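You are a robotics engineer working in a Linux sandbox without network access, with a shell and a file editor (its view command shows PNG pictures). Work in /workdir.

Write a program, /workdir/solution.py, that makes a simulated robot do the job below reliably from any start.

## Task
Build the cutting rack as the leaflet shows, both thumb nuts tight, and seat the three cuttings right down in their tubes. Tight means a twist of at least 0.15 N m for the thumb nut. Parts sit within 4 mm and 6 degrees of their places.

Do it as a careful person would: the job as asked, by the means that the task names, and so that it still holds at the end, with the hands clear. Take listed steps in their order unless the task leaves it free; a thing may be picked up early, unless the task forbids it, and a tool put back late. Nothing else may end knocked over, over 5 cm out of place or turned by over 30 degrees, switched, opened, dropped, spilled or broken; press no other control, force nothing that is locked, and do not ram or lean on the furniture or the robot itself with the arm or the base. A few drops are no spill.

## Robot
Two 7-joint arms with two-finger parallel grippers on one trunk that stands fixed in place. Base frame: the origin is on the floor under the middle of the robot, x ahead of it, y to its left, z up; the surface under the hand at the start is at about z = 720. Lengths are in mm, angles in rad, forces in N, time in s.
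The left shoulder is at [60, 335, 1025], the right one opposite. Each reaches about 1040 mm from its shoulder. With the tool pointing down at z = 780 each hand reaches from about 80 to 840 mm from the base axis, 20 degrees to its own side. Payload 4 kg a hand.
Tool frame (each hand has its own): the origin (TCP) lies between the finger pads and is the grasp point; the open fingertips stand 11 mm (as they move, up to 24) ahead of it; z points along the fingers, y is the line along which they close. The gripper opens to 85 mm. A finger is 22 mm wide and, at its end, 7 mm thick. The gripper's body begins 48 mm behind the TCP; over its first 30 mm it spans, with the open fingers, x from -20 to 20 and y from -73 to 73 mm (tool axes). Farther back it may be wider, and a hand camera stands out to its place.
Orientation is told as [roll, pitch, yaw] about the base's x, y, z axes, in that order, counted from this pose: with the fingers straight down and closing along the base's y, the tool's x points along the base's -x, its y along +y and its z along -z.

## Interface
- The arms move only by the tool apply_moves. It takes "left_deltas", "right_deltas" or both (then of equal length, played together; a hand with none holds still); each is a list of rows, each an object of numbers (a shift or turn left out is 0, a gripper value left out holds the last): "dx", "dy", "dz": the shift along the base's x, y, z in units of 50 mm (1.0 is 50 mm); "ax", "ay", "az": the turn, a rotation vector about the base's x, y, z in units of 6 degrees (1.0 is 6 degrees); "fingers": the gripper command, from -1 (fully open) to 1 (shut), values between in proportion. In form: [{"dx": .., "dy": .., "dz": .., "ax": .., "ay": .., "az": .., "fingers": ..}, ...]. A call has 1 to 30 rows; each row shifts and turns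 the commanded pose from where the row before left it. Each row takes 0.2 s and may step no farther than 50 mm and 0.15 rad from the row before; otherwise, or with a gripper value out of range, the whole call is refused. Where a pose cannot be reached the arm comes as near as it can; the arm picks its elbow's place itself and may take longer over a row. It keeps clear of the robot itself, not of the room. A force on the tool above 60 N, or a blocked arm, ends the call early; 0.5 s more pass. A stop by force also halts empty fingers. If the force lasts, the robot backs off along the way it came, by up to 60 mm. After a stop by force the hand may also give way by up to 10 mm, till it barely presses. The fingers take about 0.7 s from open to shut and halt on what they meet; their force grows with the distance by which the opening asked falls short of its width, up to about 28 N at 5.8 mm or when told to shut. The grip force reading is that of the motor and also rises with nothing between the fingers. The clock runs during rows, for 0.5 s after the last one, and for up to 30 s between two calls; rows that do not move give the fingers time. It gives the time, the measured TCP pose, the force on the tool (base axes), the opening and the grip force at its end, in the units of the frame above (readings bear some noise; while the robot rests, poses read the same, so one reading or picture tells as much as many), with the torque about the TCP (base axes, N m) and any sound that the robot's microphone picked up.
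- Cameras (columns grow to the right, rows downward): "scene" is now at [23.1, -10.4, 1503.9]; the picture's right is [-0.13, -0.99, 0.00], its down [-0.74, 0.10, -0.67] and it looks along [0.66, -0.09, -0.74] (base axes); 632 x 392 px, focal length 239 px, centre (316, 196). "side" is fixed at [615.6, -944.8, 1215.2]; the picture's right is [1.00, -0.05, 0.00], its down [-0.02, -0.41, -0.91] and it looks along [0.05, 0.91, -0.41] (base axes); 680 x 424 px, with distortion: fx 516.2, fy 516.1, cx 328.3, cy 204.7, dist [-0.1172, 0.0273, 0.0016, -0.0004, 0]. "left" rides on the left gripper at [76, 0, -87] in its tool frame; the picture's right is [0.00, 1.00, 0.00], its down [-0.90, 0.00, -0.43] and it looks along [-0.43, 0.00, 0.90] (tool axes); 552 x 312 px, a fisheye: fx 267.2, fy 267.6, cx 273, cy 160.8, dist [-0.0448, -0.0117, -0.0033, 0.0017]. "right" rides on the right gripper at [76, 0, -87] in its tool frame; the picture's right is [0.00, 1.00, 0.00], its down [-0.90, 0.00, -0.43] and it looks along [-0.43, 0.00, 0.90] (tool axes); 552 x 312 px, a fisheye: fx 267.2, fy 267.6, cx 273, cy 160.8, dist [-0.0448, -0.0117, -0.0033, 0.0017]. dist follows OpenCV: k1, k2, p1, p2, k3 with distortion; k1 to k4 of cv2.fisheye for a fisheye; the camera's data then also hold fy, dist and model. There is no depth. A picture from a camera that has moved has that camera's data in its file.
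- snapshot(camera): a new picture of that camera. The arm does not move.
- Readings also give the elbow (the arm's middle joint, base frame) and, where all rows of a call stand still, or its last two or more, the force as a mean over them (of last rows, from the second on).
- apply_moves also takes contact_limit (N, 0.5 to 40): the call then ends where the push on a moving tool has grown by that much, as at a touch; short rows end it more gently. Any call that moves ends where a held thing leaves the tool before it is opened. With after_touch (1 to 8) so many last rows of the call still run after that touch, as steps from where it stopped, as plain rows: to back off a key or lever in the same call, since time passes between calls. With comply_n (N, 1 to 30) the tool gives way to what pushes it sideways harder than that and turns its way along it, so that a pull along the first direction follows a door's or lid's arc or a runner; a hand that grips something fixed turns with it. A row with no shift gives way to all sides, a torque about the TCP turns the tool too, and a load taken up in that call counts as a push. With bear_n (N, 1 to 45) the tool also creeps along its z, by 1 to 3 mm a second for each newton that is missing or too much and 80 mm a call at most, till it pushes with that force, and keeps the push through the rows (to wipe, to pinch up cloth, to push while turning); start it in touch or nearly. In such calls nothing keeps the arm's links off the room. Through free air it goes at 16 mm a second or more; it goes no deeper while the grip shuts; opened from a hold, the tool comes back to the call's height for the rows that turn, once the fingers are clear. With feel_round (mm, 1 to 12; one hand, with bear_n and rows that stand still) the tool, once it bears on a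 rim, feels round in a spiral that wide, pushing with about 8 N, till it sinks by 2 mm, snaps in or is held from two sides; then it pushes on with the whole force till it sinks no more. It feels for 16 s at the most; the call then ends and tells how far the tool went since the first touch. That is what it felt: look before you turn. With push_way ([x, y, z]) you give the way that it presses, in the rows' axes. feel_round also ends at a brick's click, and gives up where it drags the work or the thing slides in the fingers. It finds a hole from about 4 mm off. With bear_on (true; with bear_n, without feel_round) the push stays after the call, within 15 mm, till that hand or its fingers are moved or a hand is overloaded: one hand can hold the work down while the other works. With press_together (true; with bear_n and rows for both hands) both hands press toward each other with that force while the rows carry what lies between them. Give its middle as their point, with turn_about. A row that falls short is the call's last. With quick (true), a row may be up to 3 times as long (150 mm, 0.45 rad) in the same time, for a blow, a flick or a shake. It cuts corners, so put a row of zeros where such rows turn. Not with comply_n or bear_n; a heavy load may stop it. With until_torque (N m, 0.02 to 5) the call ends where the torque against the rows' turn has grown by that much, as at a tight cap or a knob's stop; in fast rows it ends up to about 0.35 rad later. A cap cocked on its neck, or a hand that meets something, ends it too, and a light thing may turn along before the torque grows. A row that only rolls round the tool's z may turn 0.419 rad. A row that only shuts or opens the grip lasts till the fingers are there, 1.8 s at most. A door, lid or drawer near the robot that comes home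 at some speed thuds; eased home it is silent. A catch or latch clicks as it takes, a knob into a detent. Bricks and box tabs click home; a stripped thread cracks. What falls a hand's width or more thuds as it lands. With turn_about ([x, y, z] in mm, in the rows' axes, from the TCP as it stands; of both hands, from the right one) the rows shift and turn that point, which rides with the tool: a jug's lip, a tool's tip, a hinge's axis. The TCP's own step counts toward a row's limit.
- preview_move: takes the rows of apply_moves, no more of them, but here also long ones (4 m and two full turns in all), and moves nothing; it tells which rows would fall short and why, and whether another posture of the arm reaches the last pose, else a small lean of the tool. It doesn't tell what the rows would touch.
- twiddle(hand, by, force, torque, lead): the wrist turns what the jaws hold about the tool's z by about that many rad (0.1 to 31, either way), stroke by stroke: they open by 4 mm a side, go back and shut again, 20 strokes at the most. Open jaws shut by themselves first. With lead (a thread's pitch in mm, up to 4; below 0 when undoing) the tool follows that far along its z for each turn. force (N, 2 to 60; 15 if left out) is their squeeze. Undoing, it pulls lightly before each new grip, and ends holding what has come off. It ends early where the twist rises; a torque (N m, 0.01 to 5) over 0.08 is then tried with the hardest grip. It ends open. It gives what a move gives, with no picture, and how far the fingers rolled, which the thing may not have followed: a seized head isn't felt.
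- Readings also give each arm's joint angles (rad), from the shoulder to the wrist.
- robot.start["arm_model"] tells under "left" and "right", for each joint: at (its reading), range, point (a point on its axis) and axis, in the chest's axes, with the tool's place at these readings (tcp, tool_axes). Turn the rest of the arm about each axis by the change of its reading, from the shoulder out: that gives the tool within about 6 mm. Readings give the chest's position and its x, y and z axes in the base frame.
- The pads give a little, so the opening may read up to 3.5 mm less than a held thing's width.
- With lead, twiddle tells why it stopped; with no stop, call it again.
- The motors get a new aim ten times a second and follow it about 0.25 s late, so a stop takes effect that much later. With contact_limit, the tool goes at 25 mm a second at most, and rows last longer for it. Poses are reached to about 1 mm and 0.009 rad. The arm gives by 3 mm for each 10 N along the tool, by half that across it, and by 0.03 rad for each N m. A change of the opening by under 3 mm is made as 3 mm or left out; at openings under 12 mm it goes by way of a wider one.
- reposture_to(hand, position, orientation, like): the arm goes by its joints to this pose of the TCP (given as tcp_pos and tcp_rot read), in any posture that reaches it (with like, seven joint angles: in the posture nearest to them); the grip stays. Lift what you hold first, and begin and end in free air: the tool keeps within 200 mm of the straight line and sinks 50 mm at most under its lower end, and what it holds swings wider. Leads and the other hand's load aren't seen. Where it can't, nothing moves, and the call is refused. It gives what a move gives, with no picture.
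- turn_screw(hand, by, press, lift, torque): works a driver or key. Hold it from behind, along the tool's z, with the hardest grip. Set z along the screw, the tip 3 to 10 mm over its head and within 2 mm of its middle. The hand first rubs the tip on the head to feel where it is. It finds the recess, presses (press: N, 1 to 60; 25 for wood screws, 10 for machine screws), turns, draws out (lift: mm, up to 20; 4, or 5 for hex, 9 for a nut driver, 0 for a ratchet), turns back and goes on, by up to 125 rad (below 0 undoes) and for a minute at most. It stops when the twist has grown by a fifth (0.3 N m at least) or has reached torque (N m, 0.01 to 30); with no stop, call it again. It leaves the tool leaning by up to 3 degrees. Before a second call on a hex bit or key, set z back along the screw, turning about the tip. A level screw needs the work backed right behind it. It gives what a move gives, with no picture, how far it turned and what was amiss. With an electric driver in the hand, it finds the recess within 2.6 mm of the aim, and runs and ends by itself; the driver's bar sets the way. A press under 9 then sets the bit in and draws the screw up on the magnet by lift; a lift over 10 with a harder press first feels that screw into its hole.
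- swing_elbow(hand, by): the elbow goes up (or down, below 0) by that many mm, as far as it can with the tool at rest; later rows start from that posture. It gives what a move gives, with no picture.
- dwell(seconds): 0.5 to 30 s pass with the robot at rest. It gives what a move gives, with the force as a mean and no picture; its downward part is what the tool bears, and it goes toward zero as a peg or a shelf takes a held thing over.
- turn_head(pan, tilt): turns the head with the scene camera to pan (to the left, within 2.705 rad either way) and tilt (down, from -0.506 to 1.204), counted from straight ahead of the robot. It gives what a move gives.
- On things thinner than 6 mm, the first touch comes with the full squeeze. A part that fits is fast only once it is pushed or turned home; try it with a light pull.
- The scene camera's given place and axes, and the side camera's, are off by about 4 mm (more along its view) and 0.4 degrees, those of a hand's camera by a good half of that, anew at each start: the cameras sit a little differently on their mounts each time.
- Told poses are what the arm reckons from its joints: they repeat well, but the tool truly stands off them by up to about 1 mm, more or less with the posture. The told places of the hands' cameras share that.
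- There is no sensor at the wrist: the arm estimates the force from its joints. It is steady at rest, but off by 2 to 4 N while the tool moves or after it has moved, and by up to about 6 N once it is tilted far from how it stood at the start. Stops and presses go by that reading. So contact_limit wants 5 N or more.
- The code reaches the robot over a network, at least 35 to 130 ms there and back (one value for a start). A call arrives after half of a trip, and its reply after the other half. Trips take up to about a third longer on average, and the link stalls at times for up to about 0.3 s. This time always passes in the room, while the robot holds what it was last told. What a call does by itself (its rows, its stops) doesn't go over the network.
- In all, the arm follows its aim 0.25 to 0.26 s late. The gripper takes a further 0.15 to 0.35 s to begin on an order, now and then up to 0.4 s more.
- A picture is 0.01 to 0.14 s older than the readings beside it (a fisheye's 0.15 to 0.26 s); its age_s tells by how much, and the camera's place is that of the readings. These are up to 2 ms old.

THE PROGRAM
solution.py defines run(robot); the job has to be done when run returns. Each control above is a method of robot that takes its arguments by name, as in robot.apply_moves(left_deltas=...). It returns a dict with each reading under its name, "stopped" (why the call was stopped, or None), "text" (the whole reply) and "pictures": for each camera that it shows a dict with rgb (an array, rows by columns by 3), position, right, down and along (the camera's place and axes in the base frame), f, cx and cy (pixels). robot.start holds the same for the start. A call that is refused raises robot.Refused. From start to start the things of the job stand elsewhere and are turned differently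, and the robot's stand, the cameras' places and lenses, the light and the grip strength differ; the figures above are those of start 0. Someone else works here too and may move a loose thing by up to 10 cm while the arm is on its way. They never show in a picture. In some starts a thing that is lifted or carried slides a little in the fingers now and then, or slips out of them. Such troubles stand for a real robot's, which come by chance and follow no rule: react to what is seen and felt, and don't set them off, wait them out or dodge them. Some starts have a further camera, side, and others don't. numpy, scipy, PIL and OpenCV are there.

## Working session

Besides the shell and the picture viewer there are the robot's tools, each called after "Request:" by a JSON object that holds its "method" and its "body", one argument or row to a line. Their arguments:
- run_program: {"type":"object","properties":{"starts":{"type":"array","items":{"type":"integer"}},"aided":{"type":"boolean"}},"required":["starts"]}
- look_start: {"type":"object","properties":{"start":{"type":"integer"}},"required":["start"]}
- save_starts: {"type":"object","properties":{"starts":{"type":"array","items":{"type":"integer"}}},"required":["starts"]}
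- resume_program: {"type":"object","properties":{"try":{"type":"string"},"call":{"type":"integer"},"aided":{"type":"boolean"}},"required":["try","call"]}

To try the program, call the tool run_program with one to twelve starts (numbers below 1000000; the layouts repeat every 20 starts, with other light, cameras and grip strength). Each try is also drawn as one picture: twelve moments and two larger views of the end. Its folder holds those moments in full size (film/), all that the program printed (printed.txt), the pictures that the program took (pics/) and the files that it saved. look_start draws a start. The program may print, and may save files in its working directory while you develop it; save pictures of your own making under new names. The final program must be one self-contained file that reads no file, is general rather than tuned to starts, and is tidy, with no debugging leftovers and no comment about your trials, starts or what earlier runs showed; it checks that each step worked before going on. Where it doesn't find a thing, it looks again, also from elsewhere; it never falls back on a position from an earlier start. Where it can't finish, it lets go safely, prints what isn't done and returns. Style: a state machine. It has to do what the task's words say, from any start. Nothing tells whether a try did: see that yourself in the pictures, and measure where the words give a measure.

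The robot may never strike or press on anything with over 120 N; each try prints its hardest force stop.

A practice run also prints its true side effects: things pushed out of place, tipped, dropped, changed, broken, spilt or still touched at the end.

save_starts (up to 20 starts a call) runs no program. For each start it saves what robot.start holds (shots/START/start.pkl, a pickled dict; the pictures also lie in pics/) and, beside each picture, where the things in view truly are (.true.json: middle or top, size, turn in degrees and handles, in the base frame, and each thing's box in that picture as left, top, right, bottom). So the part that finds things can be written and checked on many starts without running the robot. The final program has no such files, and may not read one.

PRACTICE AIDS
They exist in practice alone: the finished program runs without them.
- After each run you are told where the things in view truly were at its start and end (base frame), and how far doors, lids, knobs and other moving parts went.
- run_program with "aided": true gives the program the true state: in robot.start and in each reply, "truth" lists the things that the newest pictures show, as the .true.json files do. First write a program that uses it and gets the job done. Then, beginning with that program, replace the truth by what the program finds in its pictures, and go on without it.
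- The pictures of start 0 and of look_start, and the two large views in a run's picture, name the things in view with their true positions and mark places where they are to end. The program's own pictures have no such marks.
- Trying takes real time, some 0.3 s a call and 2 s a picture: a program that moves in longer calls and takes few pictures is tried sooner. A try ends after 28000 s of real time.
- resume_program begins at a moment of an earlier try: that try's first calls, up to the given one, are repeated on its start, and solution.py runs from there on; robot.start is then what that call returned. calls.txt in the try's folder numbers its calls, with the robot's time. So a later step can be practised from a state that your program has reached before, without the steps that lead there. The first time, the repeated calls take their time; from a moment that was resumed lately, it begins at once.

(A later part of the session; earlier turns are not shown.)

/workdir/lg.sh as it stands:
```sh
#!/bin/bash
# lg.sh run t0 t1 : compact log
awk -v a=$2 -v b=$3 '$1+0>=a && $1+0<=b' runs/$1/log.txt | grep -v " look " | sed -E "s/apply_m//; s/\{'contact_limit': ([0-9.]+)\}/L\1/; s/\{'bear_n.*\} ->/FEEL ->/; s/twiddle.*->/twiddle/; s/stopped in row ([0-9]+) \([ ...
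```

```bash
cd /workdir && W=190 ./lg.sh 044_start131 1240 1520
```

```text
1240.3 r 5 -> [646.8 -246.7 923.9] f[99 -10 -6] y3.05 j[0.5 1. 0.1 2.3 -0.5 -1.6 -0.2] e[382 -180 1251] w53.7 F [0.0, 1.4, -1.4] 
1242.0 r 5 -> [580.1 -269.2 850.4] f[97 -22 -2] y2.92 j[0.6 1.3 0.1 2.3 -0.8 -1.8 -0.4] e[395 -98 1129] w53.7 F [0.8, 1.0, 0.3] 
1243.6 r 5 -> [553.4 -277.2 792.3] f[96 -26 0] y2.88 j[0.8 1.5 0.2 2.3 -1. -1.7 -0.6] e[359 -34 1040] w53.7 F [0.8, 1.0, -0.1] 
1243.6 fit yellow cutting 0.80 [613.3 -294.1 779.8] moved [0.1 -1. 0.1] [-0. -0.2 0.1] tilt 0.2 TRUE [617.0, -296.0, 780.0] err [-3.7 1.9 1.3] yaw -90.0 tilt 0
1243.6 fit yellow cutting 0.80 [613.4 -294.2 779.7] moved [0.2 -1. 0. ] [-0. -0.1 0.2] tilt 0.1 TRUE [617.0, -296.0, 780.0] err [-3.6 1.8 1.2] yaw -90.0 tilt 0
1243.6 PICK yellow cutting
1244.7 r 2 -> [562.7 -281. 793.1] f[97 -26 0] y2.88 j[0.8 1.5 0.2 2.2 -1. -1.7 -0.6] e[364 -40 1047] w53.7 F [0.8, 1.0, -0.5] 
1247.8 r 13 L7.0 -> [596.8 -289.1 792.9] f[96 -27 0] y2.87 j[0.7 1.5 0.3 2.2 -0.9 -1.7 -0.6] e[376 -54 1056] w53.7 F [-0.3, 1.1, -0.6] 
1249.7 r 1 -> [596.8 -289.2 793. ] f[96 -27 0] y2.87 j[0.7 1.5 0.3 2.2 -0.9 -1.7 -0.6] e[376 -54 1056] w24.3 F [-0.1, 0.8, -0.3] 
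1249.7 ALIGN yellow cutting
1251.3 r 4 -> [617.3 -255.9 861.9] f[99 -17 -3] y2.98 j[0.8 1.3 0.3 2.3 -0.7 -1.6 -0.5] e[358 -59 1147] w24.3 F [-0.4, 0.1, -1.3] 
1252.6 r 1 -> [617.3 -256.1 861.8] f[99 -17 -3] y2.98 j[0.8 1.3 0.3 2.3 -0.7 -1.6 -0.5] e[358 -59 1147] w33.3 F [-0.4, 0.1, -1.2] 
1254.2 r dwell 0 {'seconds': 1} -> [617.3 -256.1 861.8] f[99 -17 -3] y2.98 j[0.8 1.3 0.3 2.3 -0.7 -1.6 -0.5] e[358 -59 1147] w33.3 F [-0.3, 0.1, -1.2] 
1255.3 r 1 -> [617.3 -256.1 861.8] f[99 -17 -3] y2.98 j[0.8 1.3 0.3 2.3 -0.7 -1.6 -0.5] e[358 -59 1147] w26.4 F [-0.3, 0.1, -1.2] 
1255.3 PRINT yellow cutting: dropped by the harness
1255.3 ALIGN yellow cutting
1256.9 r 5 -> [655.5 -190.6 891.7] f[100 5 -5] y-3.10 j[0.7 1.2 0.4 2.3 -0.4 -1.5 -0.5] e[348 -73 1193] w26.4 F [-0.4, 0.6, -1.4] 
1258.5 r 5 -> [692.5 -125.3 919.5] f[97 26 0] y-2.88 j[0.7 1.1 0.5 2.1 -0.2 -1.5 -0.4] e[350 -86 1208] w26.4 F [-1.0, 0.1, -0.9] 
1259.2 r 1 -> [692.3 -124.9 919.7] f[97 26 0] y-2.88 j[0.7 1.1 0.5 2.1 -0.2 -1.5 -0.4] e[349 -86 1208] w26.4 F [-1.0, 0.2, -0.9] 
1259.2 fit yellow cutting 0.42 [710.1 -120.7 908.1] moved [1.2 -0.3 1.5] [-3.1 6.9 0.2] tilt 7.6 TRUE [715.0, -121.0, 907.0] err [-4.7 0.4 2.6] yaw -79.0 tilt 14
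1259.2 fit yellow cutting 0.50 [713.2 -119.8 905.2] moved [4.2 0.5 -1.4] [-5.6 8. 0.6] tilt 9.8 TRUE [715.0, -121.0, 907.0] err [-1.6 1.3 -0.3] yaw -79.0 tilt 14
1259.2 fit rack 0.85 [718.2 -74.5 751.7] moved [-0. -0.1 -0. ] [-0. 0. 0.] tilt 0.0 
1259.2 PUT_BACK yellow cutting
1259.2 LAY_DOWN yellow cutting
1261.2 r 5 -> [681.9 -116.3 910.6] f[93 28 -21] y-2.54 j[0.8 1. 0.6 2.2 -0. -1.2 -0.2] e[309 -79 1253] w26.4 F [-1.0, 1.4, 0.1] 
1262.8 r 5 -> [670.7 -104.5 899.2] f[83 30 -46] y-2.11 j[0.9 0.8 0.8 2.1 0.4 -0.9 -0. ] e[268 -89 1300] w26.4 F [-0.6, 0.7, -1.0] 
1264.4 r 5 -> [657.8 -94.2 885.8] f[66 31 -68] y-1.68 j[0.8 0.7 0.7 2. 0.9 -0.5 -0.1] e[261 -135 1339] w26.4 F [-3.0, -0.6, -1.1] 
1266.0 r 5 -> [646.2 -82.5 874. ] f[45 31 -84] y-1.25 j[0.7 0.7 0.6 1.7 1.8 -0.6 -0.5] e[273 -149 1340] w26.4 F [-2.0, 0.3, -0.4] 
1267.5 r 5 -> [634.5 -72.3 861.8] f[20 31 -93] y-0.83 j[0.7 0.8 0.7 1.5 2.2 -0.9 -0.5] e[304 -141 1311] w26.4 F [-2.1, -0.7, -0.8] 
1269.0 r 5 -> [622.5 -61.6 850.2] f[-7 29 -96] y-0.40 j[0.6 0.9 0.6 1.2 2.3 -1.3 -0.3] e[353 -152 1268] w26.4 F [-1.7, -1.1, 0.0] 
1270.6 r 5 -> [612.6 -52.5 840.6] f[-28 27 -92] y-0.06 j[0.5 1.1 0.5 0.8 2.4 -1.6 -0.1] e[399 -168 1215] w26.4 F [-1.4, -0.5, 0.0] 
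1271.4 r 1 -> [612.6 -52.4 841.1] f[-28 27 -92] y-0.06 j[0.5 1.1 0.5 0.8 2.4 -1.6 -0.1] e[398 -168 1216] w26.4 F [-1.5, -0.5, 0.0] 
1277.3 r 28 L7.0 -> [613.2 -52.1 771.7] f[-28 26 -92] y-0.05 j[0.5 1.2 0.5 0.9 2.4 -1.5 -0. ] e[411 -159 1181] w26.4 F [-0.9, -0.5, 0.6] STOP27: the force on the tool changed by as much as w
1278.5 r 1 -> [613.3 -52.2 771.6] f[-29 26 -92] y-0.05 j[0.5 1.2 0.5 0.9 2.4 -1.5 -0.1] e[413 -160 1178] w35.7 F [-1.0, -0.7, 0.6] 
1280.0 r 5 -> [625.9 -64.9 813.3] f[-28 26 -92] y-0.05 j[0.4 1.2 0.5 0.8 2.4 -1.6 -0.1] e[414 -174 1189] w35.7 F [-0.8, -0.4, 0.1] 
1280.0 PLAN_MOVE yellow cutting
1285.4 r 24 -> [448.9 -389.3 999.9] f[0 0 -100] y-2.60 j[0.8 0.6 1.5 1.7 2.5 -1.4 -1.8] e[237 -166 1370] w35.7 F [-1.0, 0.1, 0.2] 
1298.6 r repostu 0 {'position': [450.0, -390.0, 1000.0], 'orientation': [0.0, 0.0, -2.6]} -> [449.8 -389.8 1000.4] f[0 0 -100] y-2.60 j[-0.8 0.4 -1. 1.7 0.4 1.2 0.3] e[160 -455 1414] w35.7 F
1298.6 plan right 0.92 [610.3 -46. 766.6] [-13. -1. -99.] [701.5 -124.9 851.8] [97. 26. -0.] w 25 goal [718.2 -120.4 838.8] ruled out [0, 0]
1298.6 APPROACH yellow cutting
1299.8 r 1 -> [449.9 -389.8 1000.4] f[0 0 -100] y-2.60 j[-0.8 0.4 -1. 1.7 0.4 1.2 0.3] e[160 -455 1414] w53.7 F [-0.8, -0.1, -0.5] 
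1305.1 r 23 -> [615.5 -46.9 809.7] f[-13 -1 -99] y0.01 j[0.1 1.3 -1.2 0.8 1. 1.6 2.3] e[461 -289 1145] w53.7 F [-0.2, -0.9, 0.8] 
1305.1 fit yellow cutting 0.77 [619.5 -36.9 744.5] moved [-1.5 9.1 -3.2] [-0.2 0.2 4.2] tilt 82.5 TRUE [620.0, -37.0, 742.0] err [-1.9 -0. 2.7] yaw 96.0 tilt 83
1305.1 fit yellow cutting 0.77 [619.5 -36.9 744.6] moved [-1.5 9.2 -3.2] [-0.6 0.3 4.3] tilt 82.4 TRUE [620.0, -37.0, 742.0] err [-2. 0. 2.8] yaw 96.0 tilt 83
1305.1 PRINT yellow cutting: the part lies a little differently
1305.1 PLAN_MOVE yellow cutting
1305.1 plan right 0.95 [608.9 -37.6 763.4] [-13. -2. -99.] [701.5 -124.9 851.8] [97. 26. -0.] w 25 goal [718.2 -120.4 838.8] ruled out [0, 0]
1305.1 APPROACH yellow cutting
1306.8 r 4 -> [614.5 -36.5 808.3] f[-13 -2 -99] y0.08 j[0.2 1.3 -1.2 0.8 1. 1.6 2.3] e[461 -277 1142] w53.7 F [-1.0, -1.3, -0.4] 
1306.8 fit yellow cutting 0.78 [620.1 -36.5 743. ] moved [0.6 0.4 -1.5] [-0.1 0.2 0.1] tilt 82.3 TRUE [620.0, -37.0, 742.0] err [-1.4 0.4 1.2] yaw 96.0 tilt 83
1306.8 fit yellow cutting 0.78 [620.1 -36.4 743.1] moved [0.5 0.4 -1.4] [-0.1 0.2 0. ] tilt 82.3 TRUE [620.0, -37.0, 742.0] err [-1.4 0.4 1.3] yaw 96.0 tilt 83
1306.8 PICK yellow cutting
1307.9 r 2 -> [614.1 -35.6 796.3] f[-13 -2 -99] y0.09 j[0.2 1.3 -1.2 0.8 1. 1.6 2.3] e[463 -276 1134] w53.7 F [-0.6, -1.1, 0.2] 
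1311.0 r 13 L7.0 -> [609.9 -37. 762. ] f[-12 -2 -99] y0.08 j[0.1 1.4 -1.2 0.9 1.1 1.5 2.3] e[468 -283 1118] w53.7 F [-0.2, -0.1, -0.6] 
1312.9 r 1 -> [610.1 -37. 762.3] f[-12 -2 -99] y0.08 j[0.1 1.4 -1.2 0.9 1.1 1.5 2.3] e[468 -283 1118] w25.2 F [-0.3, -0.1, -0.6] 
1312.9 ALIGN yellow cutting
1314.5 r 5 -> [621.1 -48.1 793.8] f[8 3 -100] y-0.28 j[0. 1.2 -1.1 1.2 1.1 1.3 1.8] e[453 -328 1175] w25.2 F [-1.1, -0.6, -0.2] 
1316.0 r 5 -> [634.6 -61. 817.9] f[32 9 -94] y-0.73 j[-0. 1.1 -1. 1.5 1.3 0.9 1.1] e[424 -356 1234] w25.2 F [-1.2, -0.6, -1.2] 
1317.6 r 5 -> [649.2 -74.7 841.7] f[54 15 -83] y-1.18 j[-0.1 0.9 -0.9 1.7 1.7 0.7 0.2] e[396 -367 1275] w25.2 F [-0.8, 0.7, -0.5] 
1319.3 r 5 -> [663.2 -88.3 866.2] f[73 20 -66] y-1.63 j[-0.2 1. -1. 1.9 2.2 0.9 -0.6] e[406 -404 1252] w25.2 F [-1.3, -0.6, -0.4] 
1320.8 r 5 -> [676.5 -101.6 890.5] f[86 23 -45] y-2.07 j[-0.3 1.2 -1.2 2.1 2.6 1.2 -1.2] e[433 -447 1181] w25.2 F [-1.5, 0.0, 0.5] 
1322.5 r 5 -> [691. -115.7 911.4] f[95 25 -20] y-2.52 j[-0.4 1.5 -1.2 2.1 3.1 1.4 -1.6] e[447 -486 1079] w25.2 F [-1.2, -0.1, -0.5] 
1325.9 r 5 -> [702. -126.2 920.2] f[97 25 0] y-2.88 j[0.3 1.1 -0.1 2.1 3.1 1.6 -3.1] e[412 -233 1235] w24.9 F [0.3, -0.2, -0.8] 
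1326.7 r 1 -> [702. -126. 920.2] f[97 25 0] y-2.88 j[0.3 1.1 -0.1 2.1 3.1 1.6 -3.1] e[412 -233 1235] w24.9 F [0.3, -0.1, -0.7] 
1326.7 fit yellow cutting 0.80 [716.8 -122.4 913.3] moved [-1.9 -0.8 6.2] [-4.5 8.9 0.6] tilt 10.1 TRUE [719.0, -123.0, 916.0] err [-2. 0.7 -1.2] yaw -66.0 tilt 10
1326.7 fit yellow cutting 0.82 [716.4 -122.5 913.7] moved [-2.3 -0.8 6.6] [-4.7 8.6 0.4] tilt 10.0 TRUE [719.0, -123.0, 916.0] err [-2.4 0.7 -0.8] yaw -66.0 tilt 10
1326.7 fit rack 0.88 [716.9 -74.4 751.5] moved [-1.3 0. -0.3] [0. -0. -0.] tilt 0.0 
1326.7 PUT_BACK yellow cutting
1326.7 LAY_DOWN yellow cutting
1329.4 r 5 -> [692.1 -116.3 909.7] f[94 26 -22] y-2.54 j[0.3 0.9 -0.2 2.1 3. 1.2 -2.7] e[378 -249 1288] w24.9 F [-1.2, 0.2, -1.0] 
1330.9 r 5 -> [679.4 -104.9 895.8] f[84 24 -49] y-2.11 j[0.4 0.7 -0. 2.1 3. 0.7 -2.3] e[322 -235 1340] w24.9 F [-0.7, 0.3, -0.6] 
1332.5 r 5 -> [666.3 -92.1 883.7] f[67 22 -71] y-1.68 j[0.4 0.6 -0. 1.9 2.7 0.2 -1.6] e[296 -238 1361] w24.9 F [-0.3, -0.2, -0.1] 
1334.0 r 5 -> [653.2 -79.4 870.5] f[44 17 -88] y-1.24 j[0.6 0.7 0.3 1.6 2.7 -0.4 -1.3] e[285 -186 1350] w24.9 F [-0.8, 0.3, 0.2] 
1335.6 r 5 -> [640.4 -68.9 857.9] f[19 12 -98] y-0.81 j[0.6 0.8 0.4 1.3 2.7 -0.9 -0.9] e[315 -162 1314] w24.9 F [-1.0, -0.1, -0.9] 
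1337.1 r 5 -> [627. -56.7 844.8] f[-8 6 -100] y-0.38 j[0.6 1. 0.4 0.9 2.7 -1.3 -0.6] e[363 -146 1252] w24.9 F [-0.6, -1.2, -0.2] 
1338.7 r 5 -> [616.8 -47. 833.4] f[-30 1 -95] y-0.04 j[0.5 1.2 0.4 0.5 2.7 -1.7 -0.4] e[413 -151 1168] w24.9 F [-0.6, 0.8, -0.5] 
1339.4 r 1 -> [616.8 -46.8 833.6] f[-30 1 -96] y-0.04 j[0.5 1.2 0.4 0.5 2.7 -1.7 -0.4] e[413 -150 1168] w24.9 F [-0.4, 1.0, 0.0] 
1345.6 r 28 L7.0 -> [616.8 -46.7 759.7] f[-30 1 -95] y-0.03 j[0.5 1.3 0.4 0.6 2.7 -1.6 -0.3] e[419 -141 1136] w24.9 F [-1.1, -0.4, 1.0] STOP28: the force on the tool changed by as much as wa
1346.8 r 1 -> [616.8 -46.6 759.6] f[-30 1 -95] y-0.03 j[0.5 1.3 0.4 0.6 2.7 -1.6 -0.3] e[419 -140 1136] w34.5 F [-0.9, 0.0, 0.2] 
1348.3 r 5 -> [629.7 -47.3 802.7] f[-30 1 -96] y-0.03 j[0.5 1.3 0.4 0.4 2.6 -1.8 -0.4] e[426 -152 1133] w33.9 F [-1.4, -0.3, -0.6] 
1348.3 PLAN_MOVE yellow cutting
1353.8 r 24 -> [449.1 -389.1 999.7] f[0 0 -100] y-2.60 j[0.7 0.5 1.3 1.8 2.7 -1.3 -1.9] e[209 -206 1398] w33.9 F [0.1, 0.0, 0.1] 
1368.6 r repostu 0 {'position': [450.0, -390.0, 1000.0], 'orientation': [0.0, 0.0, -2.6]} -> [450.1 -390.2 1000.1] f[0 0 -100] y-2.60 j[-0.9 0.4 -1. 1.7 0.4 1.2 0.3] e[160 -458 1413] w34.5 F
1368.6 plan right 0.92 [608.2 -46.5 762. ] [-13. -0. -99.] [701.5 -124.9 851.8] [97. 26. -0.] w 25 goal [718.2 -120.4 838.8] ruled out [0, 0]
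1368.6 APPROACH yellow cutting
1369.8 r 1 -> [450.2 -390.2 1000. ] f[-1 0 -100] y-2.60 j[-0.8 0.4 -1. 1.7 0.4 1.2 0.3] e[163 -459 1412] w53.1 F [-1.7, -0.2, 0.2] 
1375.0 r 23 -> [614.3 -46.1 806. ] f[-14 -1 -99] y0.00 j[0.1 1.3 -1.2 0.8 1. 1.6 2.3] e[463 -289 1139] w53.1 F [0.2, -0.4, 0.9] 
1375.0 fit yellow cutting 0.76 [619.3 -45.5 741.7] moved [0.5 1. -1.4] [-0.3 -0.2 -1.4] tilt 82.5 TRUE [618.0, -46.0, 742.0] err [-0.2 0.5 -0.1] yaw 90.0 tilt 83
1375.0 fit yellow cutting 0.76 [619.4 -45.5 741.6] moved [0.6 1. -1.5] [-0.2 -0.2 -1.4] tilt 82.5 TRUE [618.0, -46.0, 742.0] err [-0.1 0.5 -0.2] yaw 90.0 tilt 83
1375.0 PICK yellow cutting
1376.1 r 2 -> [613.3 -45.4 795.1] f[-13 0 -99] y-0.02 j[0.1 1.3 -1.2 0.9 1. 1.5 2.2] e[464 -294 1136] w53.1 F [-0.8, 0.0, -0.1] 
1379.2 r 13 L7.0 -> [608.5 -45.5 760.1] f[-14 0 -99] y-0.02 j[0.1 1.4 -1.2 0.9 1. 1.5 2.2] e[469 -297 1119] w53.1 F [-1.4, -0.5, 0.9] 
1381.1 r 1 -> [608.5 -45.4 760.2] f[-14 0 -99] y-0.02 j[0.1 1.4 -1.2 0.9 1. 1.5 2.2] e[469 -297 1119] w26.7 F [-1.4, -0.5, 1.1] 
1381.1 ALIGN yellow cutting
1382.7 r 5 -> [618.6 -55. 788.9] f[7 5 -100] y-0.38 j[0. 1.2 -1.1 1.2 1.1 1.2 1.7] e[453 -337 1176] w26.7 F [-0.7, 0.1, 0.4] 
1384.3 r 5 -> [632.1 -68. 812.2] f[32 11 -94] y-0.82 j[-0.1 1.1 -1. 1.5 1.3 0.9 1. ] e[421 -364 1238] w26.7 F [-0.6, 0.8, -0.5] 
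1385.9 r 5 -> [644.7 -80. 837.7] f[55 17 -82] y-1.26 j[-0.1 0.9 -0.9 1.8 1.7 0.7 0.1] e[392 -369 1280] w26.7 F [-1.0, 0.4, -0.4] 
1387.5 r 5 -> [657.5 -92.3 862.3] f[74 21 -64] y-1.71 j[-0.2 1. -1. 2. 2.3 0.9 -0.8] e[409 -411 1245] w26.7 F [-1.0, 0.5, -0.1] 
1389.0 r 5 -> [670.5 -105.3 887.6] f[88 24 -42] y-2.16 j[-0.3 1.2 -1.1 2.1 2.7 1.3 -1.3] e[436 -452 1169] w26.7 F [-1.0, 2.1, -0.7] 
1391.2 r 5 -> [683.5 -117.7 912.8] f[95 26 -16] y-2.61 j[-0.1 1.1 -0.7 2.1 3.1 1.4 -2.3] e[431 -379 1217] w26.7 F [-1.7, 0.7, -0.2] 
1394.0 r 5 -> [691.7 -124.2 920.1] f[97 25 0] y-2.88 j[0.3 1.1 -0.1 2.1 3.1 1.6 -3.1] e[411 -230 1234] w26.7 F [-0.6, 0.4, -1.7] 
1394.0 fit yellow cutting 0.30 [711.2 -118.7 910.7] moved [2.8 1.1 3.7] [-1.4 3.9 0.1] tilt 4.3 TRUE [709.0, -122.0, 918.0] err [2.3 3.3 -5.8] yaw -63.0 tilt 15
1394.0 fit yellow cutting 0.51 [712.6 -119.9 910.1] moved [4.2 0. 3.1] [6.4 -27.2 -0.4] tilt 27.8 TRUE [709.0, -122.0, 918.0] err [2.9 2. -6.5] yaw -63.0 tilt 15
1394.0 fit rack 0.84 [716.8 -74.6 751.3] moved [-1.4 -0.2 -0.4] [-0. -0. 0.] tilt 0.0 
1397.0 r 5 -> [692.6 -124.8 926. ] f[85 24 -47] y-2.89 j[0.1 0.7 -0.3 2. 2.9 0.7 -2.8] e[329 -307 1348] w26.7 F [-1.5, 0.8, -1.0] 
1398.0 r 2 -> [691.9 -124.5 925.9] f[85 24 -47] y-2.89 j[0.1 0.7 -0.3 2. 2.9 0.7 -2.8] e[328 -307 1348] w26.7 F [-0.7, 1.1, -0.7] 
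1398.0 fit yellow cutting 0.52 [706. -121.3 907.7] moved [0.2 0.2 0.6] [-0. 0.3 -0. ] tilt 0.3 TRUE [706.0, -122.0, 916.0] err [0. 0.7 -6.8] yaw -58.0 tilt 35
1398.0 fit yellow cutting 0.51 [705.5 -121.5 909.3] moved [-0.3 -0. 2.1] [0.2 0.2 -0.1] tilt 0.4 TRUE [706.0, -122.0, 916.0] err [-0.4 0.5 -5.2] yaw -58.0 tilt 35
1398.0 fit rack 0.70 [717.8 -75.1 750.8] moved [-0.4 -0.7 -1. ] [-0. -0.2 0.3] tilt 0.2 
1399.4 r 3 -> [703.3 -124. 913.5] f[85 24 -46] y-2.89 j[0.1 0.8 -0.4 2. 2.8 0.7 -2.7] e[346 -315 1333] w26.7 F [-2.3, 0.1, -0.4] 
1399.4 INSERT yellow cutting
1403.9 r 22 L9.0 -> [705.6 -123.9 867.5] f[86 23 -46] y-2.89 j[-0.1 0.9 -0.6 2. 2.8 0.9 -2.5] e[399 -363 1272] w26.7 F [-2.0, 1.4, -1.1] STOP20: the force on the tool changed by as much as w
1421.5 r 2 FEEL -> [702.3 -125.6 857.1] f[87 22 -45] y-2.90 j[-0.1 1. -0.7 2. 2.8 1. -2.5] e[410 -371 1255] w26.4 F [-1.6, 1.3, 7.3] WENT: [-1.6, -1.6, -1.1]
1421.5 fit yellow cutting 0.65 [715.2 -123.5 838.6] moved [-1.6 -0.7 -0.7] [-0.2 1.1 -0. ] tilt 0.2 TRUE [716.0, -124.0, 848.0] err [-0.8 0.5 -7.9] yaw -58.0 tilt 44
1421.5 fit yellow cutting 0.54 [715.9 -123.2 841.5] moved [-0.9 -0.4 2.3] [-2. 3.8 -0. ] tilt 3.5 TRUE [716.0, -124.0, 848.0] err [0. 0.9 -5. ] yaw -58.0 tilt 44
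1423.2 r 1 -> [702.2 -125.6 857.2] f[87 22 -45] y-2.90 j[-0.1 1. -0.7 2. 2.8 1. -2.5] e[410 -371 1255] w35.7 F [-0.4, 1.5, -0.3] heard: thud
1424.7 r 5 -> [661.7 -135.6 871.2] f[86 23 -46] y-2.89 j[-0.1 0.9 -0.7 2.1 2.8 1. -2.5] e[394 -382 1276] w35.7 F [-2.2, 1.4, -0.3] 
1424.7 MISS [-1.5 -0. -6.2] [-0.2 0.8 0.8]
1425.7 r 2 -> [663.7 -135.1 878.2] f[86 23 -45] y-2.90 j[-0.1 0.9 -0.7 2.1 2.8 1. -2.5] e[392 -381 1278] w35.7 F [-1.5, 0.9, -0.3] 
1425.7 VERIFY yellow cutting
1425.7 fit rack 0.84 [718.1 -73.6 750.6] moved [-0.1 0.8 -1.2] [0.2 0. 0.2] tilt 0.2 
1425.7 fit yellow cutting 0.41 [718.8 -119.8 837.3] moved [0.5 0.1 -0.2] [-0.1 0.2 -0.1] tilt 0.3 TRUE [927.0, -102.0, 736.0] err [-208.2 -17.8 102.8] yaw -53.0 tilt 95
1425.7 fit yellow cutting 0.56 [718. -119.8 824.6] moved [-0.2 0.1 -12.8] [-1.4 1.8 -0.2] tilt 2.2 TRUE [927.0, -102.0, 736.0] err [-208.9 -17.8 90.1] yaw -53.0 tilt 95
1425.7 fit yellow cutting 0.41 [713. -122.3 835.8] moved [-2.2 1.1 -2.8] [-0.4 -1.4 -0.1] tilt 1.4 TRUE [927.0, -102.0, 736.0] err [-214. -20.3 101.3] yaw -53.0 tilt 95
1425.7 fit yellow cutting 0.59 [718. -120. 824.5] moved [2.7 3.5 -14.1] [-1.7 2. -1.2] tilt 2.8 TRUE [927.0, -102.0, 736.0] err [-209. -17.9 90. ] yaw -53.0 tilt 95
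1425.7 PRINT yellow cutting: the part does not sit in its place
1425.7 PLAN_MOVE yellow cutting
1430.8 r 18 -> [449.9 -391. 999.4] f[1 -1 -100] y-2.60 j[0.3 0.3 0.6 1.7 3. -1.2 -2.3] e[172 -299 1429] w35.7 F [-0.9, 0.6, 0.1] 
1440.9 r repostu 0 {'position': [700.0, -230.0, 1000.0], 'orientation': [1.7763568394002505e-15, 1.5, -3.1415926535897913]} -> [699.4 -229.5 999.6] f[100 0 -7] y-3.14 j[0.4 0.8 0.1 2.2 -0.3 
1440.9 plan right 2.48 [717.7 -136.8 838.1] [4. 100. -3.] [701.5 -124.9 851.8] [97. 26. -0.] w 25 goal [718.2 -120.4 838.8] ruled out [0, 0]
1440.9 APPROACH yellow cutting
1442.1 r 1 -> [699.4 -229.5 999.6] f[100 0 -7] y-3.14 j[0.4 0.8 0.1 2.2 -0.3 -1.3 -0. ] e[332 -233 1330] w53.7 F [-1.1, 1.0, -0.7] 
1443.7 r 5 -> [702.7 -222.8 974.7] f[95 17 -27] y-2.91 j[0.2 0.7 0.1 2.2 0.1 -1. -0. ] e[314 -280 1357] w53.7 F [-0.7, 1.3, -0.7] 
1445.4 r 5 -> [705.2 -213.9 943.7] f[80 42 -42] y-2.63 j[-0.1 0.7 -0. 2. 0.7 -0.7 -0.3] e[318 -353 1357] w53.7 F [-1.6, 0.0, 0.4] 
1447.0 r 5 -> [708.3 -204.4 912.7] f[59 67 -45] y-2.34 j[-0.3 0.8 -0.2 1.8 1.4 -0.8 -0.7] e[352 -418 1314] w53.7 F [-1.6, 0.2, -0.5] 
1448.5 r 5 -> [711.5 -195.8 882.5] f[34 87 -35] y-2.05 j[-0.3 1.1 -0.1 1.4 1.8 -1.1 -0.8] e[405 -450 1234] w53.7 F [-2.6, 0.0, -1.1] 
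1450.1 r 5 -> [713.4 -187.1 852.8] f[12 98 -14] y-1.77 j[-0.3 1.4 -0.2 1. 1.9 -1.5 -0.9] e[448 -469 1111] w53.7 F [-2.8, -1.1, -0.3] 
1451.4 r 4 -> [715.1 -182.7 839. ] f[4 100 -3] y-1.66 j[-0.3 1.5 -0.2 0.7 1.9 -1.6 -0.9] e[458 -466 1045] w53.7 F [-2.1, -0.6, -1.0] 
1451.4 fit yellow cutting 0.71 [717.8 -117.4 823.1] moved [-0.1 2.5 -1.4] [-0.2 -1.4 -0.2] tilt 2.1 TRUE [927.0, -102.0, 736.0] err [-209.1 -15.4 88.6] yaw -53.0 tilt 95
1451.4 fit yellow cutting 0.74 [717.9 -115.8 822.6] moved [-0.1 4.2 -1.9] [-0.1 -1.6 0.4] tilt 2.0 TRUE [927.0, -102.0, 736.0] err [-209.1 -13.7 88.1] yaw -53.0 tilt 95
1451.4 PICK yellow cutting
1452.5 r 2 -> [715.6 -169.3 837.5] f[5 100 -3] y-1.66 j[-0.3 1.5 -0.2 0.8 1.9 -1.6 -0.9] e[460 -460 1049] w53.7 F [-2.0, -1.9, -0.1] 
1455.6 r 13 L7.0 -> [717.1 -134.8 836.5] f[5 100 -3] y-1.66 j[-0.3 1.5 -0.2 0.8 1.9 -1.5 -0.9] e[465 -441 1054] w53.7 F [-2.0, 0.1, 0.3] 
1457.5 r 1 -> [717.2 -135. 836.3] f[5 100 -3] y-1.65 j[-0.3 1.5 -0.2 0.8 1.9 -1.5 -0.9] e[465 -441 1054] w23.1 F [-1.0, -0.3, 0.4] 
1457.5 INSERT yellow cutting
1459.4 r 7 L9.0 -> [717.2 -137.1 849. ] f[5 100 0] y-1.62 j[-0.3 1.5 -0.2 0.8 1.9 -1.6 -0.9] e[464 -445 1055] w23.1 F [-1.3, -1.6, -0.8] 
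1459.4 fit yellow cutting 0.50 [718. -121.5 834.5] moved [-0. -1.7 -1.5] [-5.5 0.2 -0. ] tilt 5.4 TRUE [927.0, -102.0, 736.0] err [-209. -19.4 100. ] yaw -53.0 tilt 95
1459.4 fit yellow cutting 0.71 [717.7 -118.2 835.3] moved [-0.3 1.6 -0.7] [3.7 0. 0. ] tilt 3.8 TRUE [927.0, -102.0, 736.0] err [-209.3 -16.3 100.8] yaw -53.0 tilt 95
1460.5 r 1 -> [717.2 -137.1 848.9] f[5 100 0] y-1.62 j[-0.3 1.5 -0.2 0.8 1.9 -1.6 -0.9] e[464 -445 1055] w33.9 F [-1.7, -1.7, -0.7] 
1462.0 r 5 -> [714.1 -181.9 849. ] f[5 100 0] y-1.62 j[-0.3 1.5 -0.2 0.8 1.9 -1.6 -0.9] e[456 -470 1048] w33.9 F [-2.2, -1.8, -1.3] 
1462.0 VERIFY yellow cutting
1462.0 fit rack 0.74 [717. -74.7 751.7] moved [-1.2 -0.2 -0.1] [0. 0.3 0.1] tilt 0.3 
1462.0 fit yellow cutting 0.54 [718.5 -120.2 837.8] moved [1. 0.6 -0.9] [1.3 -0.3 0.2] tilt 1.3 TRUE [927.0, -102.0, 736.0] err [-208.5 -18.2 103.3] yaw -53.0 tilt 95
1462.0 fit yellow cutting 0.54 [718. -117.5 836.5] moved [0.5 3.2 -2.2] [3.9 4. -0.3] tilt 5.8 TRUE [927.0, -102.0, 736.0] err [-208.9 -15.6 101.9] yaw -53.0 tilt 95
1462.0 fit yellow cutting 0.51 [718.6 -117.9 836.8] moved [0.9 0.4 1.4] [0.1 0.6 0.1] tilt 3.9 TRUE [927.0, -102.0, 736.0] err [-208.4 -16. 102.3] yaw -53.0 tilt 95
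1462.0 fit yellow cutting 0.76 [718. -115.3 822.4] moved [0.3 3. -12.9] [-1.3 -0.4 0.5] tilt 2.5 TRUE [927.0, -102.0, 736.0] err [-209. -13.3 87.9] yaw -53.0 tilt 95
1462.0 PRINT yellow cutting: the part does not sit in its place
1462.0 PLAN_MOVE yellow cutting
1462.0 NUDGE yellow cutting
1479.0 r 1 -> [714.3 -181.9 849.3] f[5 100 0] y-1.62 j[-0.3 1.5 -0.2 0.8 1.9 -1.6 -0.9] e[456 -470 1048] w23.7 F [-0.8, -1.4, 0.1] 
1480.6 r 5 -> [711.3 -186.9 871.7] f[21 96 -21] y-1.86 j[-0.3 1.2 -0.2 1.2 1.9 -1.3 -0.8] e[432 -467 1165] w23.7 F [-1.3, 3.4, -2.8] 
1482.2 r 5 -> [708. -195.5 899.7] f[44 81 -38] y-2.14 j[-0.3 1. -0.2 1.6 1.7 -1. -0.8] e[382 -446 1269] w23.1 F [-1.7, 2.7, -4.0] 
1483.7 r 5 -> [706.8 -207.7 929.4] f[68 59 -44] y-2.44 j[-0.3 0.7 -0.2 1.9 1.2 -0.7 -0.5] e[333 -410 1334] w23.1 F [-1.8, 1.6, -3.5] 
1485.5 r 5 -> [703.8 -217. 959.1] f[87 33 -37] y-2.73 j[-0. 0.6 -0. 2.1 0.4 -0.8 -0.1] e[312 -338 1362] w23.1 F [-2.9, 0.7, -2.5] heard: crash
1487.0 r 5 -> [701.6 -226. 988.3] f[98 9 -18] y-3.02 j[0.2 0.7 0. 2.2 -0.1 -1.2 0.1] e[324 -273 1347] w23.1 F [0.0, 1.3, -1.2] 
1488.5 r 4 -> [700.2 -229. 999.5] f[100 0 -7] y3.14 j[0.3 0.8 0. 2.2 -0.3 -1.3 0. ] e[338 -251 1330] w23.1 F [-0.8, 0.3, -2.2] 
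1496.6 r repostu 0 {'position': [450.0, -390.0, 1000.0], 'orientation': [0.0, 0.0, -2.6]} -> [449.2 -389.7 999.6] f[0 0 -100] y-2.60 j[-0.9 0.4 -1. 1.7 0.4 1.2 0.3] e[160 -459 1413] w23.1 F 
1501.0 r 19 -> [713.3 -121.1 922.6] f[20 19 -96] y-2.36 j[-0.1 1. -0.8 1. 0.6 1.1 0.2] e[401 -364 1269] w23.1 F [-2.8, -1.4, 0.2] heard: thud, thud
1504.1 r 13 L7 -> [714.4 -119.3 890.4] f[19 19 -96] y-2.36 j[-0.1 1. -0.8 1. 0.6 1.1 0.2] e[410 -363 1256] w23.1 F [-0.1, 2.3, 5.0] 
1506.5 r 9 FEEL -> [681.8 -111.3 879.1] f[20 19 -96] y-2.35 j[-0.1 0.9 -0.8 1.2 0.6 1. 0.1] e[397 -367 1275] w23.1 F [0.5, 0.0, 2.1] 
1507.8 r 4 -> [682. -110.3 918.4] f[20 20 -96] y-2.36 j[-0.1 0.9 -0.8 1.2 0.6 1. 0.1] e[385 -369 1289] w23.1 F [-1.1, 0.1, -1.4] 
1507.8 PRINT yellow cutting: there is no room to take hold of the part
1507.8 SEEK yellow cutting
1509.6 r 1 -> [680.9 -111.2 917.3] f[20 20 -96] y-2.35 j[-0.1 0.9 -0.8 1.2 0.6 1. 0.1] e[386 -368 1289] w85.2 F [-2.1, 0.0, 0.0] heard: thud
1512.8 r 13 -> [587.9 -323.7 961.9] f[57 0 -82] y-3.14 j[-0.4 0.3 -0.5 2. 0.7 0.3 -0.6] e[183 -383 1424] w85.2 F [-0.5, 0.9, -0.9] 
1516.1 r 13 -> [588.2 -74.4 962. ] f[56 0 -83] y-3.14 j[0.4 0.5 -0.3 1.7 0.9 0.6 -1.3] e[234 -255 1401] w85.2 F [-0.9, 0.1, -0.4] 
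```

```bash
cd /workdir && cat src/b_kit.py
```

```text
# --------------------------------------------------------------- the gripper

FULL_OPENING = 85.0
PLAYS = (28, 20, 14, 9)  # how much wider than a part the fingers open, as room allows
DOWN = np.diag([-1.0, 1.0, -1.0, 1.0])  # the tool pointing down, closing along y


def fingertip(opening):
    """How far the fingertips stand ahead of the TCP."""
    return float(np.interp(opening, [14, 24, 42, 55, 70, 85], [24.3, 23.9, 22, 19.6, 16, 11]))


def pad_outline(opening, y):
    edge = [(11, -37.4), (11, -3.2), (8.1, 0), (-8.1, 0), (-11, -3.2), (-11, -37.4)]
    return np.array([(x, y, fingertip(opening) + z) for x, z in edge])


def pad_marks(opening):
    """The outlines of the pads and of their pale side strips."""
    rims = []
    for side in (-1, 1):
        strip = [(1.7, -37.4), (6.6, -37.4), (6.6, -3.2), (1.7, -3.2)]
        rims.append(pad_outline(opening, side * opening / 2)[::side])
        rims.append(np.array([(11, side * (opening / 2 + y), fingertip(opening) + z) for y, z in strip])[::side])
    return Model(rims=rims, bulk=[box(10, 10, -70, -60)], spacing=1.5)


def finger_solids(opening):
    inner, tip = opening / 2, fingertip(opening)
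    solids = []
    for side in (-1, 1):
        solids.append(np.r_[pad_outline(opening, side * inner), pad_outline(opening, side * (inner + 7))])
        solids.append(box(8, 3, tip - 40, tip - 11, y=side * (inner + 10)))
        solids.append(np.r_[box(15, 11, tip - 50, tip - 38, y=side * (inner + 13)),
                            rectangle(20, 29, y=side * 44, z=-62)])
    return solids


@lru_cache(None)
def finger_shade(opening):
    """What the fingers cover in their own camera's picture, with a margin."""
    pads = [box(12, 4.6, fingertip(opening) - 38, fingertip(opening) + 0.8, y=side * (opening / 2 + 3.5))
            for side in (-1, 1)]
    return Model(bulk=finger_solids(opening) + pads)


HAND_BODY = Model([box(20, 73, -78, -48), lathe((43, -78), (47, -310), sides=16), box(28, 50, -115, -78, x=68)],
                  spacing=8)


@lru_cache(None)
def hand_cloud(opening):
    """Points that outline the hand and wrist, in the tool frame."""
    fingers = Model(finger_solids(opening), spacing=5)
    return np.r_[fingers.corners, fingers.points, HAND_BODY.points]


# ------------------------------------------------------------------- the kit

TABLE_HEIGHT = 720.0
BOARD_THICKNESS = 12.0
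BASE_THICKNESS = 20.0
MORTISES = (-90.0, 90.0)
POCKETS = (46.0, 0.0, -46.0)  # from left to right
THREAD_PITCH = 1.0
NUT_TRAVEL = 6.0  # from resting on the stud to touching the rail
TIGHT = 0.15  # N m

# Means and deviations of log(red / green), log(blue / green) and log(green), relative to the lit board.
COLOURS = {
    "board": ((-0.02, 0.01, -0.55), (0.06, 0.06, 0.5)),
    "bleached board": ((-0.22, 0.14, -0.18), (0.13, 0.09, 0.15)),
    "table": ((0.18, -0.09, -0.95), (0.07, 0.07, 0.33)),
    "dark wood": ((0.38, 0.12, -1.8), (0.14, 0.16, 0.65)),
    "oak": ((0.6, -0.43, -2.2), (0.14, 0.17, 0.6)),
    "lit oak": ((0.32, -0.3, -0.75), (0.08, 0.13, 0.25)),
    "brass": ((0.18, -0.85, -1.2), (0.16, 0.26, 0.75)),
    "glint": ((-0.38, 0.6, 0.05), (0.15, 0.25, 0.27)),
    "glass": ((-0.36, 0.13, -1.15), (0.14, 0.16, 0.38)),
    "lit glass": ((-0.58, 0.36, -0.68), (0.1, 0.12, 0.25)),
    "green leaf": ((-0.72, -1.0, -1.3), (0.13, 0.32, 0.75)),
    "green collar": ((-1.33, -1.2, -1.95), (0.24, 0.28, 0.5)),
    "pink leaf": ((0.53, 0.59, -1.85), (0.19, 0.16, 0.75)),
    "pink collar": ((1.28, 1.14, -2.65), (0.2, 0.2, 0.5)),
    "yellow leaf": ((-0.18, -1.3, -1.3), (0.14, 0.45, 0.75)),
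    "yellow collar": ((0.12, -1.92, -1.4), (0.11, 0.4, 0.55)),
}

# The same two ratios for the cuttings as the leaflet prints them, relative to its paper.
INKS = {"green": (-0.8, -1.6), "pink": (1.6, 0.55), "yellow": (0.55, -2.05)}

Grasp = namedtuple("Grasp", "pose width cost")


def grasps(point, closing, width, leans, depths, best_lean=0.0, cost=0.0, way=-Z):
    """Tool poses in a part's frame that close on a point of it.

    A lean turns the tool from the given way about the closing direction; a
    depth is how far the fingertips pass the point, the first being the best.
    """
    found = []
    for lean in leans:
        forward = apply(turn(closing * lean), way)
        for side in (1, -1):
            for rank, depth in enumerate(depths):
                pose = shift(*(point + (depth - fingertip(width)) * forward))
                pose[:3, :3] = np.c_[np.cross(side * closing, forward), side * closing, forward]
                found.append(Grasp(pose, width, cost + 0.3 * rank + 0.5 * (abs(lean) - best_lean) ** 2))
    return found


class Kind:
    """One sort of part.

    turns: how many turns about its z leave it the same.
    holder, stand: what it is supplied in, and the height of its origin there.
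    rests, props: the orientations in which it lies firm, and others in which it may land.
    holds, rescues: the grasps with which it is fitted, and others that only serve to move it.
    slack: how much wider than the grasp the shut fingers may stand at the first try.
    release: the most by which they open to let go of it.
    sag: how far it can slide down between the pads and still be held.
    entry: how far above its seat it first meets the rack.
    aside: how far it has to be held off its seat to let the camera see the rack.
    push: the force with which it is pressed home.
    snag: stopped higher than this above its seat, it is felt into place.
    tolerance: how far from its seat it may seem to be: sideways, upward and in angle.
    leeway, leeway_held: the most that a fit may doubt a guessed pose, where a picture tells little.
    gains: the weights of brightness and of colour in finding its edges.
    least_support: the share of its edges that has to be found to count as seen.
    """

    def __init__(self, name, model, colours, turns, stand, holder=None, rests=(), props=(), holds=(), rescues=(),
                 slack=4.0, release=PLAYS[0], sag=0.0, entry=0.0, aside=0.0, push=15.0, snag=2.0, tolerance=(6, 3, 0.1),
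                 leeway=np.inf, leeway_held=np.inf, gains=(1, 1), least_support=0.4):
        self.name, self.model, self.colours, self.turns = name, model, colours, turns
        self.stand, self.holder, self.slack, self.release, self.sag = stand, holder, slack, release, sag
        self.entry, self.aside, self.push, self.snag, self.tolerance = entry, aside, push, snag, tolerance
        self.leeway, self.leeway_held, self.gains, self.least_support = leeway, leeway_held, gains, least_support
        self.round = turns > 2
        self.rests, self.props = ([shift(z=-apply(turn(tilt), model.corners)[:, 2].min()) @ turn(tilt) for tilt in tilts]
                                  for tilts in (rests, props))
        self.holds, self.rescues = (list(filter(self.leaves_room, options)) for options in (holds, rescues))
        trials = np.random.default_rng(0).uniform(model.low, model.high, (4000, 3))
        depths = -model.distance(trials)
        self.inside = spread_out(trials[depths > 1.5], 40)
        self.skin = spread_out(np.r_[model.corners, trials[abs(depths) < 0.5]], 160)
        self.belly = max(model.solids[:len(model.shape[0])], key=lambda solid: solid.volume).centre
        half = (model.high - model.low) / 2
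        self.swings = [1, 1, 0.1 if self.round else 1] / np.sqrt(half @ half - half ** 2)  # rad per mm at its ends

    def leaves_room(self, grasp):
        """Whether the open hand keeps off the part itself."""
        hand = hand_cloud(round(min(grasp.width + PLAYS[-1], FULL_OPENING)))
        return (self.model.distance(apply(grasp.pose, HAND_BODY.points)).min() > 4
                and self.model.distance(apply(grasp.pose, hand)).min() > -1)


FAN = np.arange(-1.6, 1.61, 0.1)  # leans from one side over the top to the other
SIDEWAYS = np.r_[-2.2:-0.9:0.2, 1.0:2.3:0.2]

BASE = Kind(
    "base",
    Model([box(40, 112, -BASE_THICKNESS, 0)],
          [rectangle(17.25, 7.5, y=y) for y in MORTISES] + [circle(12.9, y=y) for y in POCKETS],
          [cleat for x in (-1, 1) for y in (-1, 1)
           for cleat in (box(4, 14, -20, -12.5, 44.5 * x, 106.5 * y), box(14, 4, -20, -12.5, 34.5 * x, 116.5 * y))]),
    ["dark wood"], turns=2, stand=BASE_THICKNESS,
    holder=Model(bulk=[box(160, 390, -BOARD_THICKNESS, 0, x=10)]))

UPRIGHT = Kind(
    "upright",
    Model([box(17, 7, -14, 0), np.r_[box(32.3, 7, 0, 10.3), rectangle(21.2, 7, z=58)],
           lathe((2.85, 58), (2.85, 77), sides=16)]),
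    ["oak", "lit oak"], turns=2, stand=14.0,
    holder=Model([box(23.5, 13.5, 0, 12)]),
    rests=[np.pi / 2 * X], props=[0 * Z, 0.8 * X, 1.8 * Y],
    holds=(grasps(39 * Z, Y, 14, FAN, [12.5], best_lean=0.5)
           + grasps(16 * Z, X, 64, FAN, [8, 5], best_lean=0.8, cost=1)
           + [grasp for lean in FAN[abs(FAN) > 0.55] for grasp in
              grasps((3 + 7 * abs(lean)) * Z, X, 64.6, [lean], [8 * abs(lean) - 6.6], best_lean=0.8, cost=1)]),
    rescues=(grasps(-13 * Z, X, 34, SIDEWAYS, [5, 3], best_lean=1.6)
             + grasps(52 * Z, X, 50, SIDEWAYS, [5, 3], best_lean=1.6)
             + grasps(71 * Z, X, 5.7, np.r_[FAN[::2], SIDEWAYS], [5, 3], best_lean=1.6, cost=1)
             + [grasp for x in (-15, 15) for way in (Y, -Y)
                for grasp in grasps(22 * Z + x * X, Z, 72, [-0.3, 0, 0.3], [5, 3], cost=0.5, way=way)]),
    sag=40.0, entry=14.0)


def across_rail(cant, y, leans, depths):
    """Grasps across the rail's width; canting them about its length lets the arm reach farther."""
    return [Grasp(turn(cant * Y, 5 * Z) @ grasp.pose, grasp.width, grasp.cost + 100 * cant ** 4 + (y / 70) ** 2)
            for grasp in grasps(5 * Z + y * Y, X, 42.5, leans, depths)]


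RAIL = Kind(
    "rail",
    Model([box(21, 106.3, 0, 10)],
          [circle(radius, y=y, z=z)[::way] for z, way in ((10, 1), (0, -1))
           for radius, places in ((13, POCKETS), (3.75, MORTISES)) for y in places]),
    ["dark wood"], turns=2, stand=12.0,
    holder=Model([box(23, 5, 0, 12, y=y) for y in (-68, 68)]),
    rests=[0 * Z], props=[0.37 * X, 0.7 * Y, np.pi / 2 * Y],
    holds=([grasp for cant in (-0.3, -0.22, -0.11, 0, 0.11, 0.22, 0.3) for y in (-23, 0, 23)
            for grasp in across_rail(cant, y, FAN[10:-10], [9, 7, 5, 3.5])]
           + [grasp for way in (X, -X) for y in (-23, 23)
              for grasp in grasps(5 * Z + y * Y - 21 * way, Z, 10, FAN[10:-10:2], [22, 16], cost=2, way=way)]),
    rescues=[grasp for cant in (-0.1, 0, 0.1) for y in (-90, -60, -23, 0, 23, 60, 90) for lean in FAN[8:-8:2]
             for grasp in across_rail(cant, y, [lean], [7, 3.5, 0.5 - 9 * abs(lean)])],
    entry=19.0, aside=75.0, snag=np.inf)

NUT = Kind(
    "thumb nut",
    Model([lathe((6.8, 0), (6.8, 5), sides=16), lathe((11, 5), (12.2, 5.25), (12.2, 13.5), (11.3, 15))],
          [circle(3.3, z=15, sides=12), circle(3.3, sides=12)[::-1]]),
    ["brass", "glint"], turns=24, stand=0.0,
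    rests=[0 * Z, np.pi / 2 * Y], props=[0.8 * Y, np.pi * Y],
    holds=grasps(10 * Z, Y, 24, np.r_[-3.1:-0.15:0.1, -0.15:0.16:0.05, 0.2:3.15:0.1], [6.5, 4]),
    rescues=grasps(6 * Z, Y, 24, np.r_[-3.1:-1.9:0.1, 2:3.15:0.1], [5, 3.5], best_lean=2.4),
    entry=3.0, aside=35.0, snag=-np.inf, tolerance=(7, 10, np.pi),
    leeway=(9, 9, 0.8, 0.015, 0.015, 0.05), leeway_held=(9, 9, 0.8, 0.015, 0.015, 0.015))

TUBE = Kind(
    "tube",
    Vessel([lathe((10.5, 0), (12, 1.5), (12, 92))], [circle(10.2, z=92), circle(10.3, z=2)]),
    ["glass", "lit glass"], turns=24, stand=0.0,
    holder=Model([box(18.5, 18.5, 0, 22)]),
    rests=[np.pi / 2 * Y], props=[0 * Z, 0.35 * Y, 0.9 * Y],
    holds=grasps(87 * Z, Y, 24, FAN, [8, 5, 3], best_lean=0.3),
    rescues=[grasp for z in (20, 45, 70) for grasp in grasps(z * Z, Y, 24, SIDEWAYS, [6, 3], best_lean=1.6)],
    entry=73.0, push=18.0, snag=30.0, leeway=(9, 9, 9, 0.012, 0.012, 0.05), gains=(0.5, 2), least_support=0.25)
MOUTH = circle(11.1, z=92, sides=48)  # the pale ring at a tube's open end
END_FOR_END = turn(np.pi * X, 46 * Z)


def cutting(colour):
    return Kind(
        colour + " cutting",
        Model([lathe((12.65, 0), (12.65, 13)), lathe((9, 0), (8, -10), sides=16), lathe((1.9, -10), (1.9, -36), sides=12)],
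              bulk=[lathe((3, 13.5), (17, 27), (17, 40), (8, 47), sides=8), lathe((1, -36.5), (3, -44), sides=8)]),
        [colour + " leaf", colour + " collar"], turns=24, stand=47.0,
        holder=Model([box(16, 16, 0, 47)]),
        rests=[1.44 * Y], props=[0.9 * Y, 1.9 * Y],
        holds=grasps(13 * Z, Y, 25, [1.52, 1.57], [6.5], best_lean=1.55),
        rescues=grasps(6 * Z, Y, 25, SIDEWAYS, [6, 3], best_lean=1.6),
        slack=0.5, release=PLAYS[-1], entry=46.0, push=9.0, snag=3.0, gains=(0.6, 1))


CUTTINGS = {colour: cutting(colour) for colour in INKS}
SUPPLY = {UPRIGHT: 2, RAIL: 1, NUT: 2, TUBE: 3, **dict.fromkeys(CUTTINGS.values(), 1)}

Step = namedtuple("Step", "name kind seat")  # the seat is a position in the base's frame


def rack_after(steps):
    """The base with the parts of these steps, as one thing to look for."""
    members = [(BASE.model, np.eye(4))] + [(step.kind.model, shift(*step.seat)) for step in steps]
    colours = {colour for step in steps for colour in step.kind.colours}
    return Kind("rack", Model.joined(members), colours | {*BASE.colours}, turns=2, stand=BASE.stand)


def assembly_steps(colours):
    """The leaflet's steps, given the cuttings' colours from left to right."""
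    ends, places = list(zip(("right", "left"), MORTISES)), list(zip(("left", "middle", "right"), POCKETS))
    return ([Step(f"{end} upright", UPRIGHT, (0, y, 0)) for end, y in ends]
            + [Step("rail", RAIL, (0, 0, 58))]
            + [Step(f"{end} thumb nut", NUT, (0, y, 68)) for end, y in ends]
            + [Step(f"{place} tube", TUBE, (0, y, -5)) for place, y in places]
            + [Step(f"{colour} cutting", CUTTINGS[colour], (0, y, 87)) for colour, y in zip(colours, POCKETS)])
```

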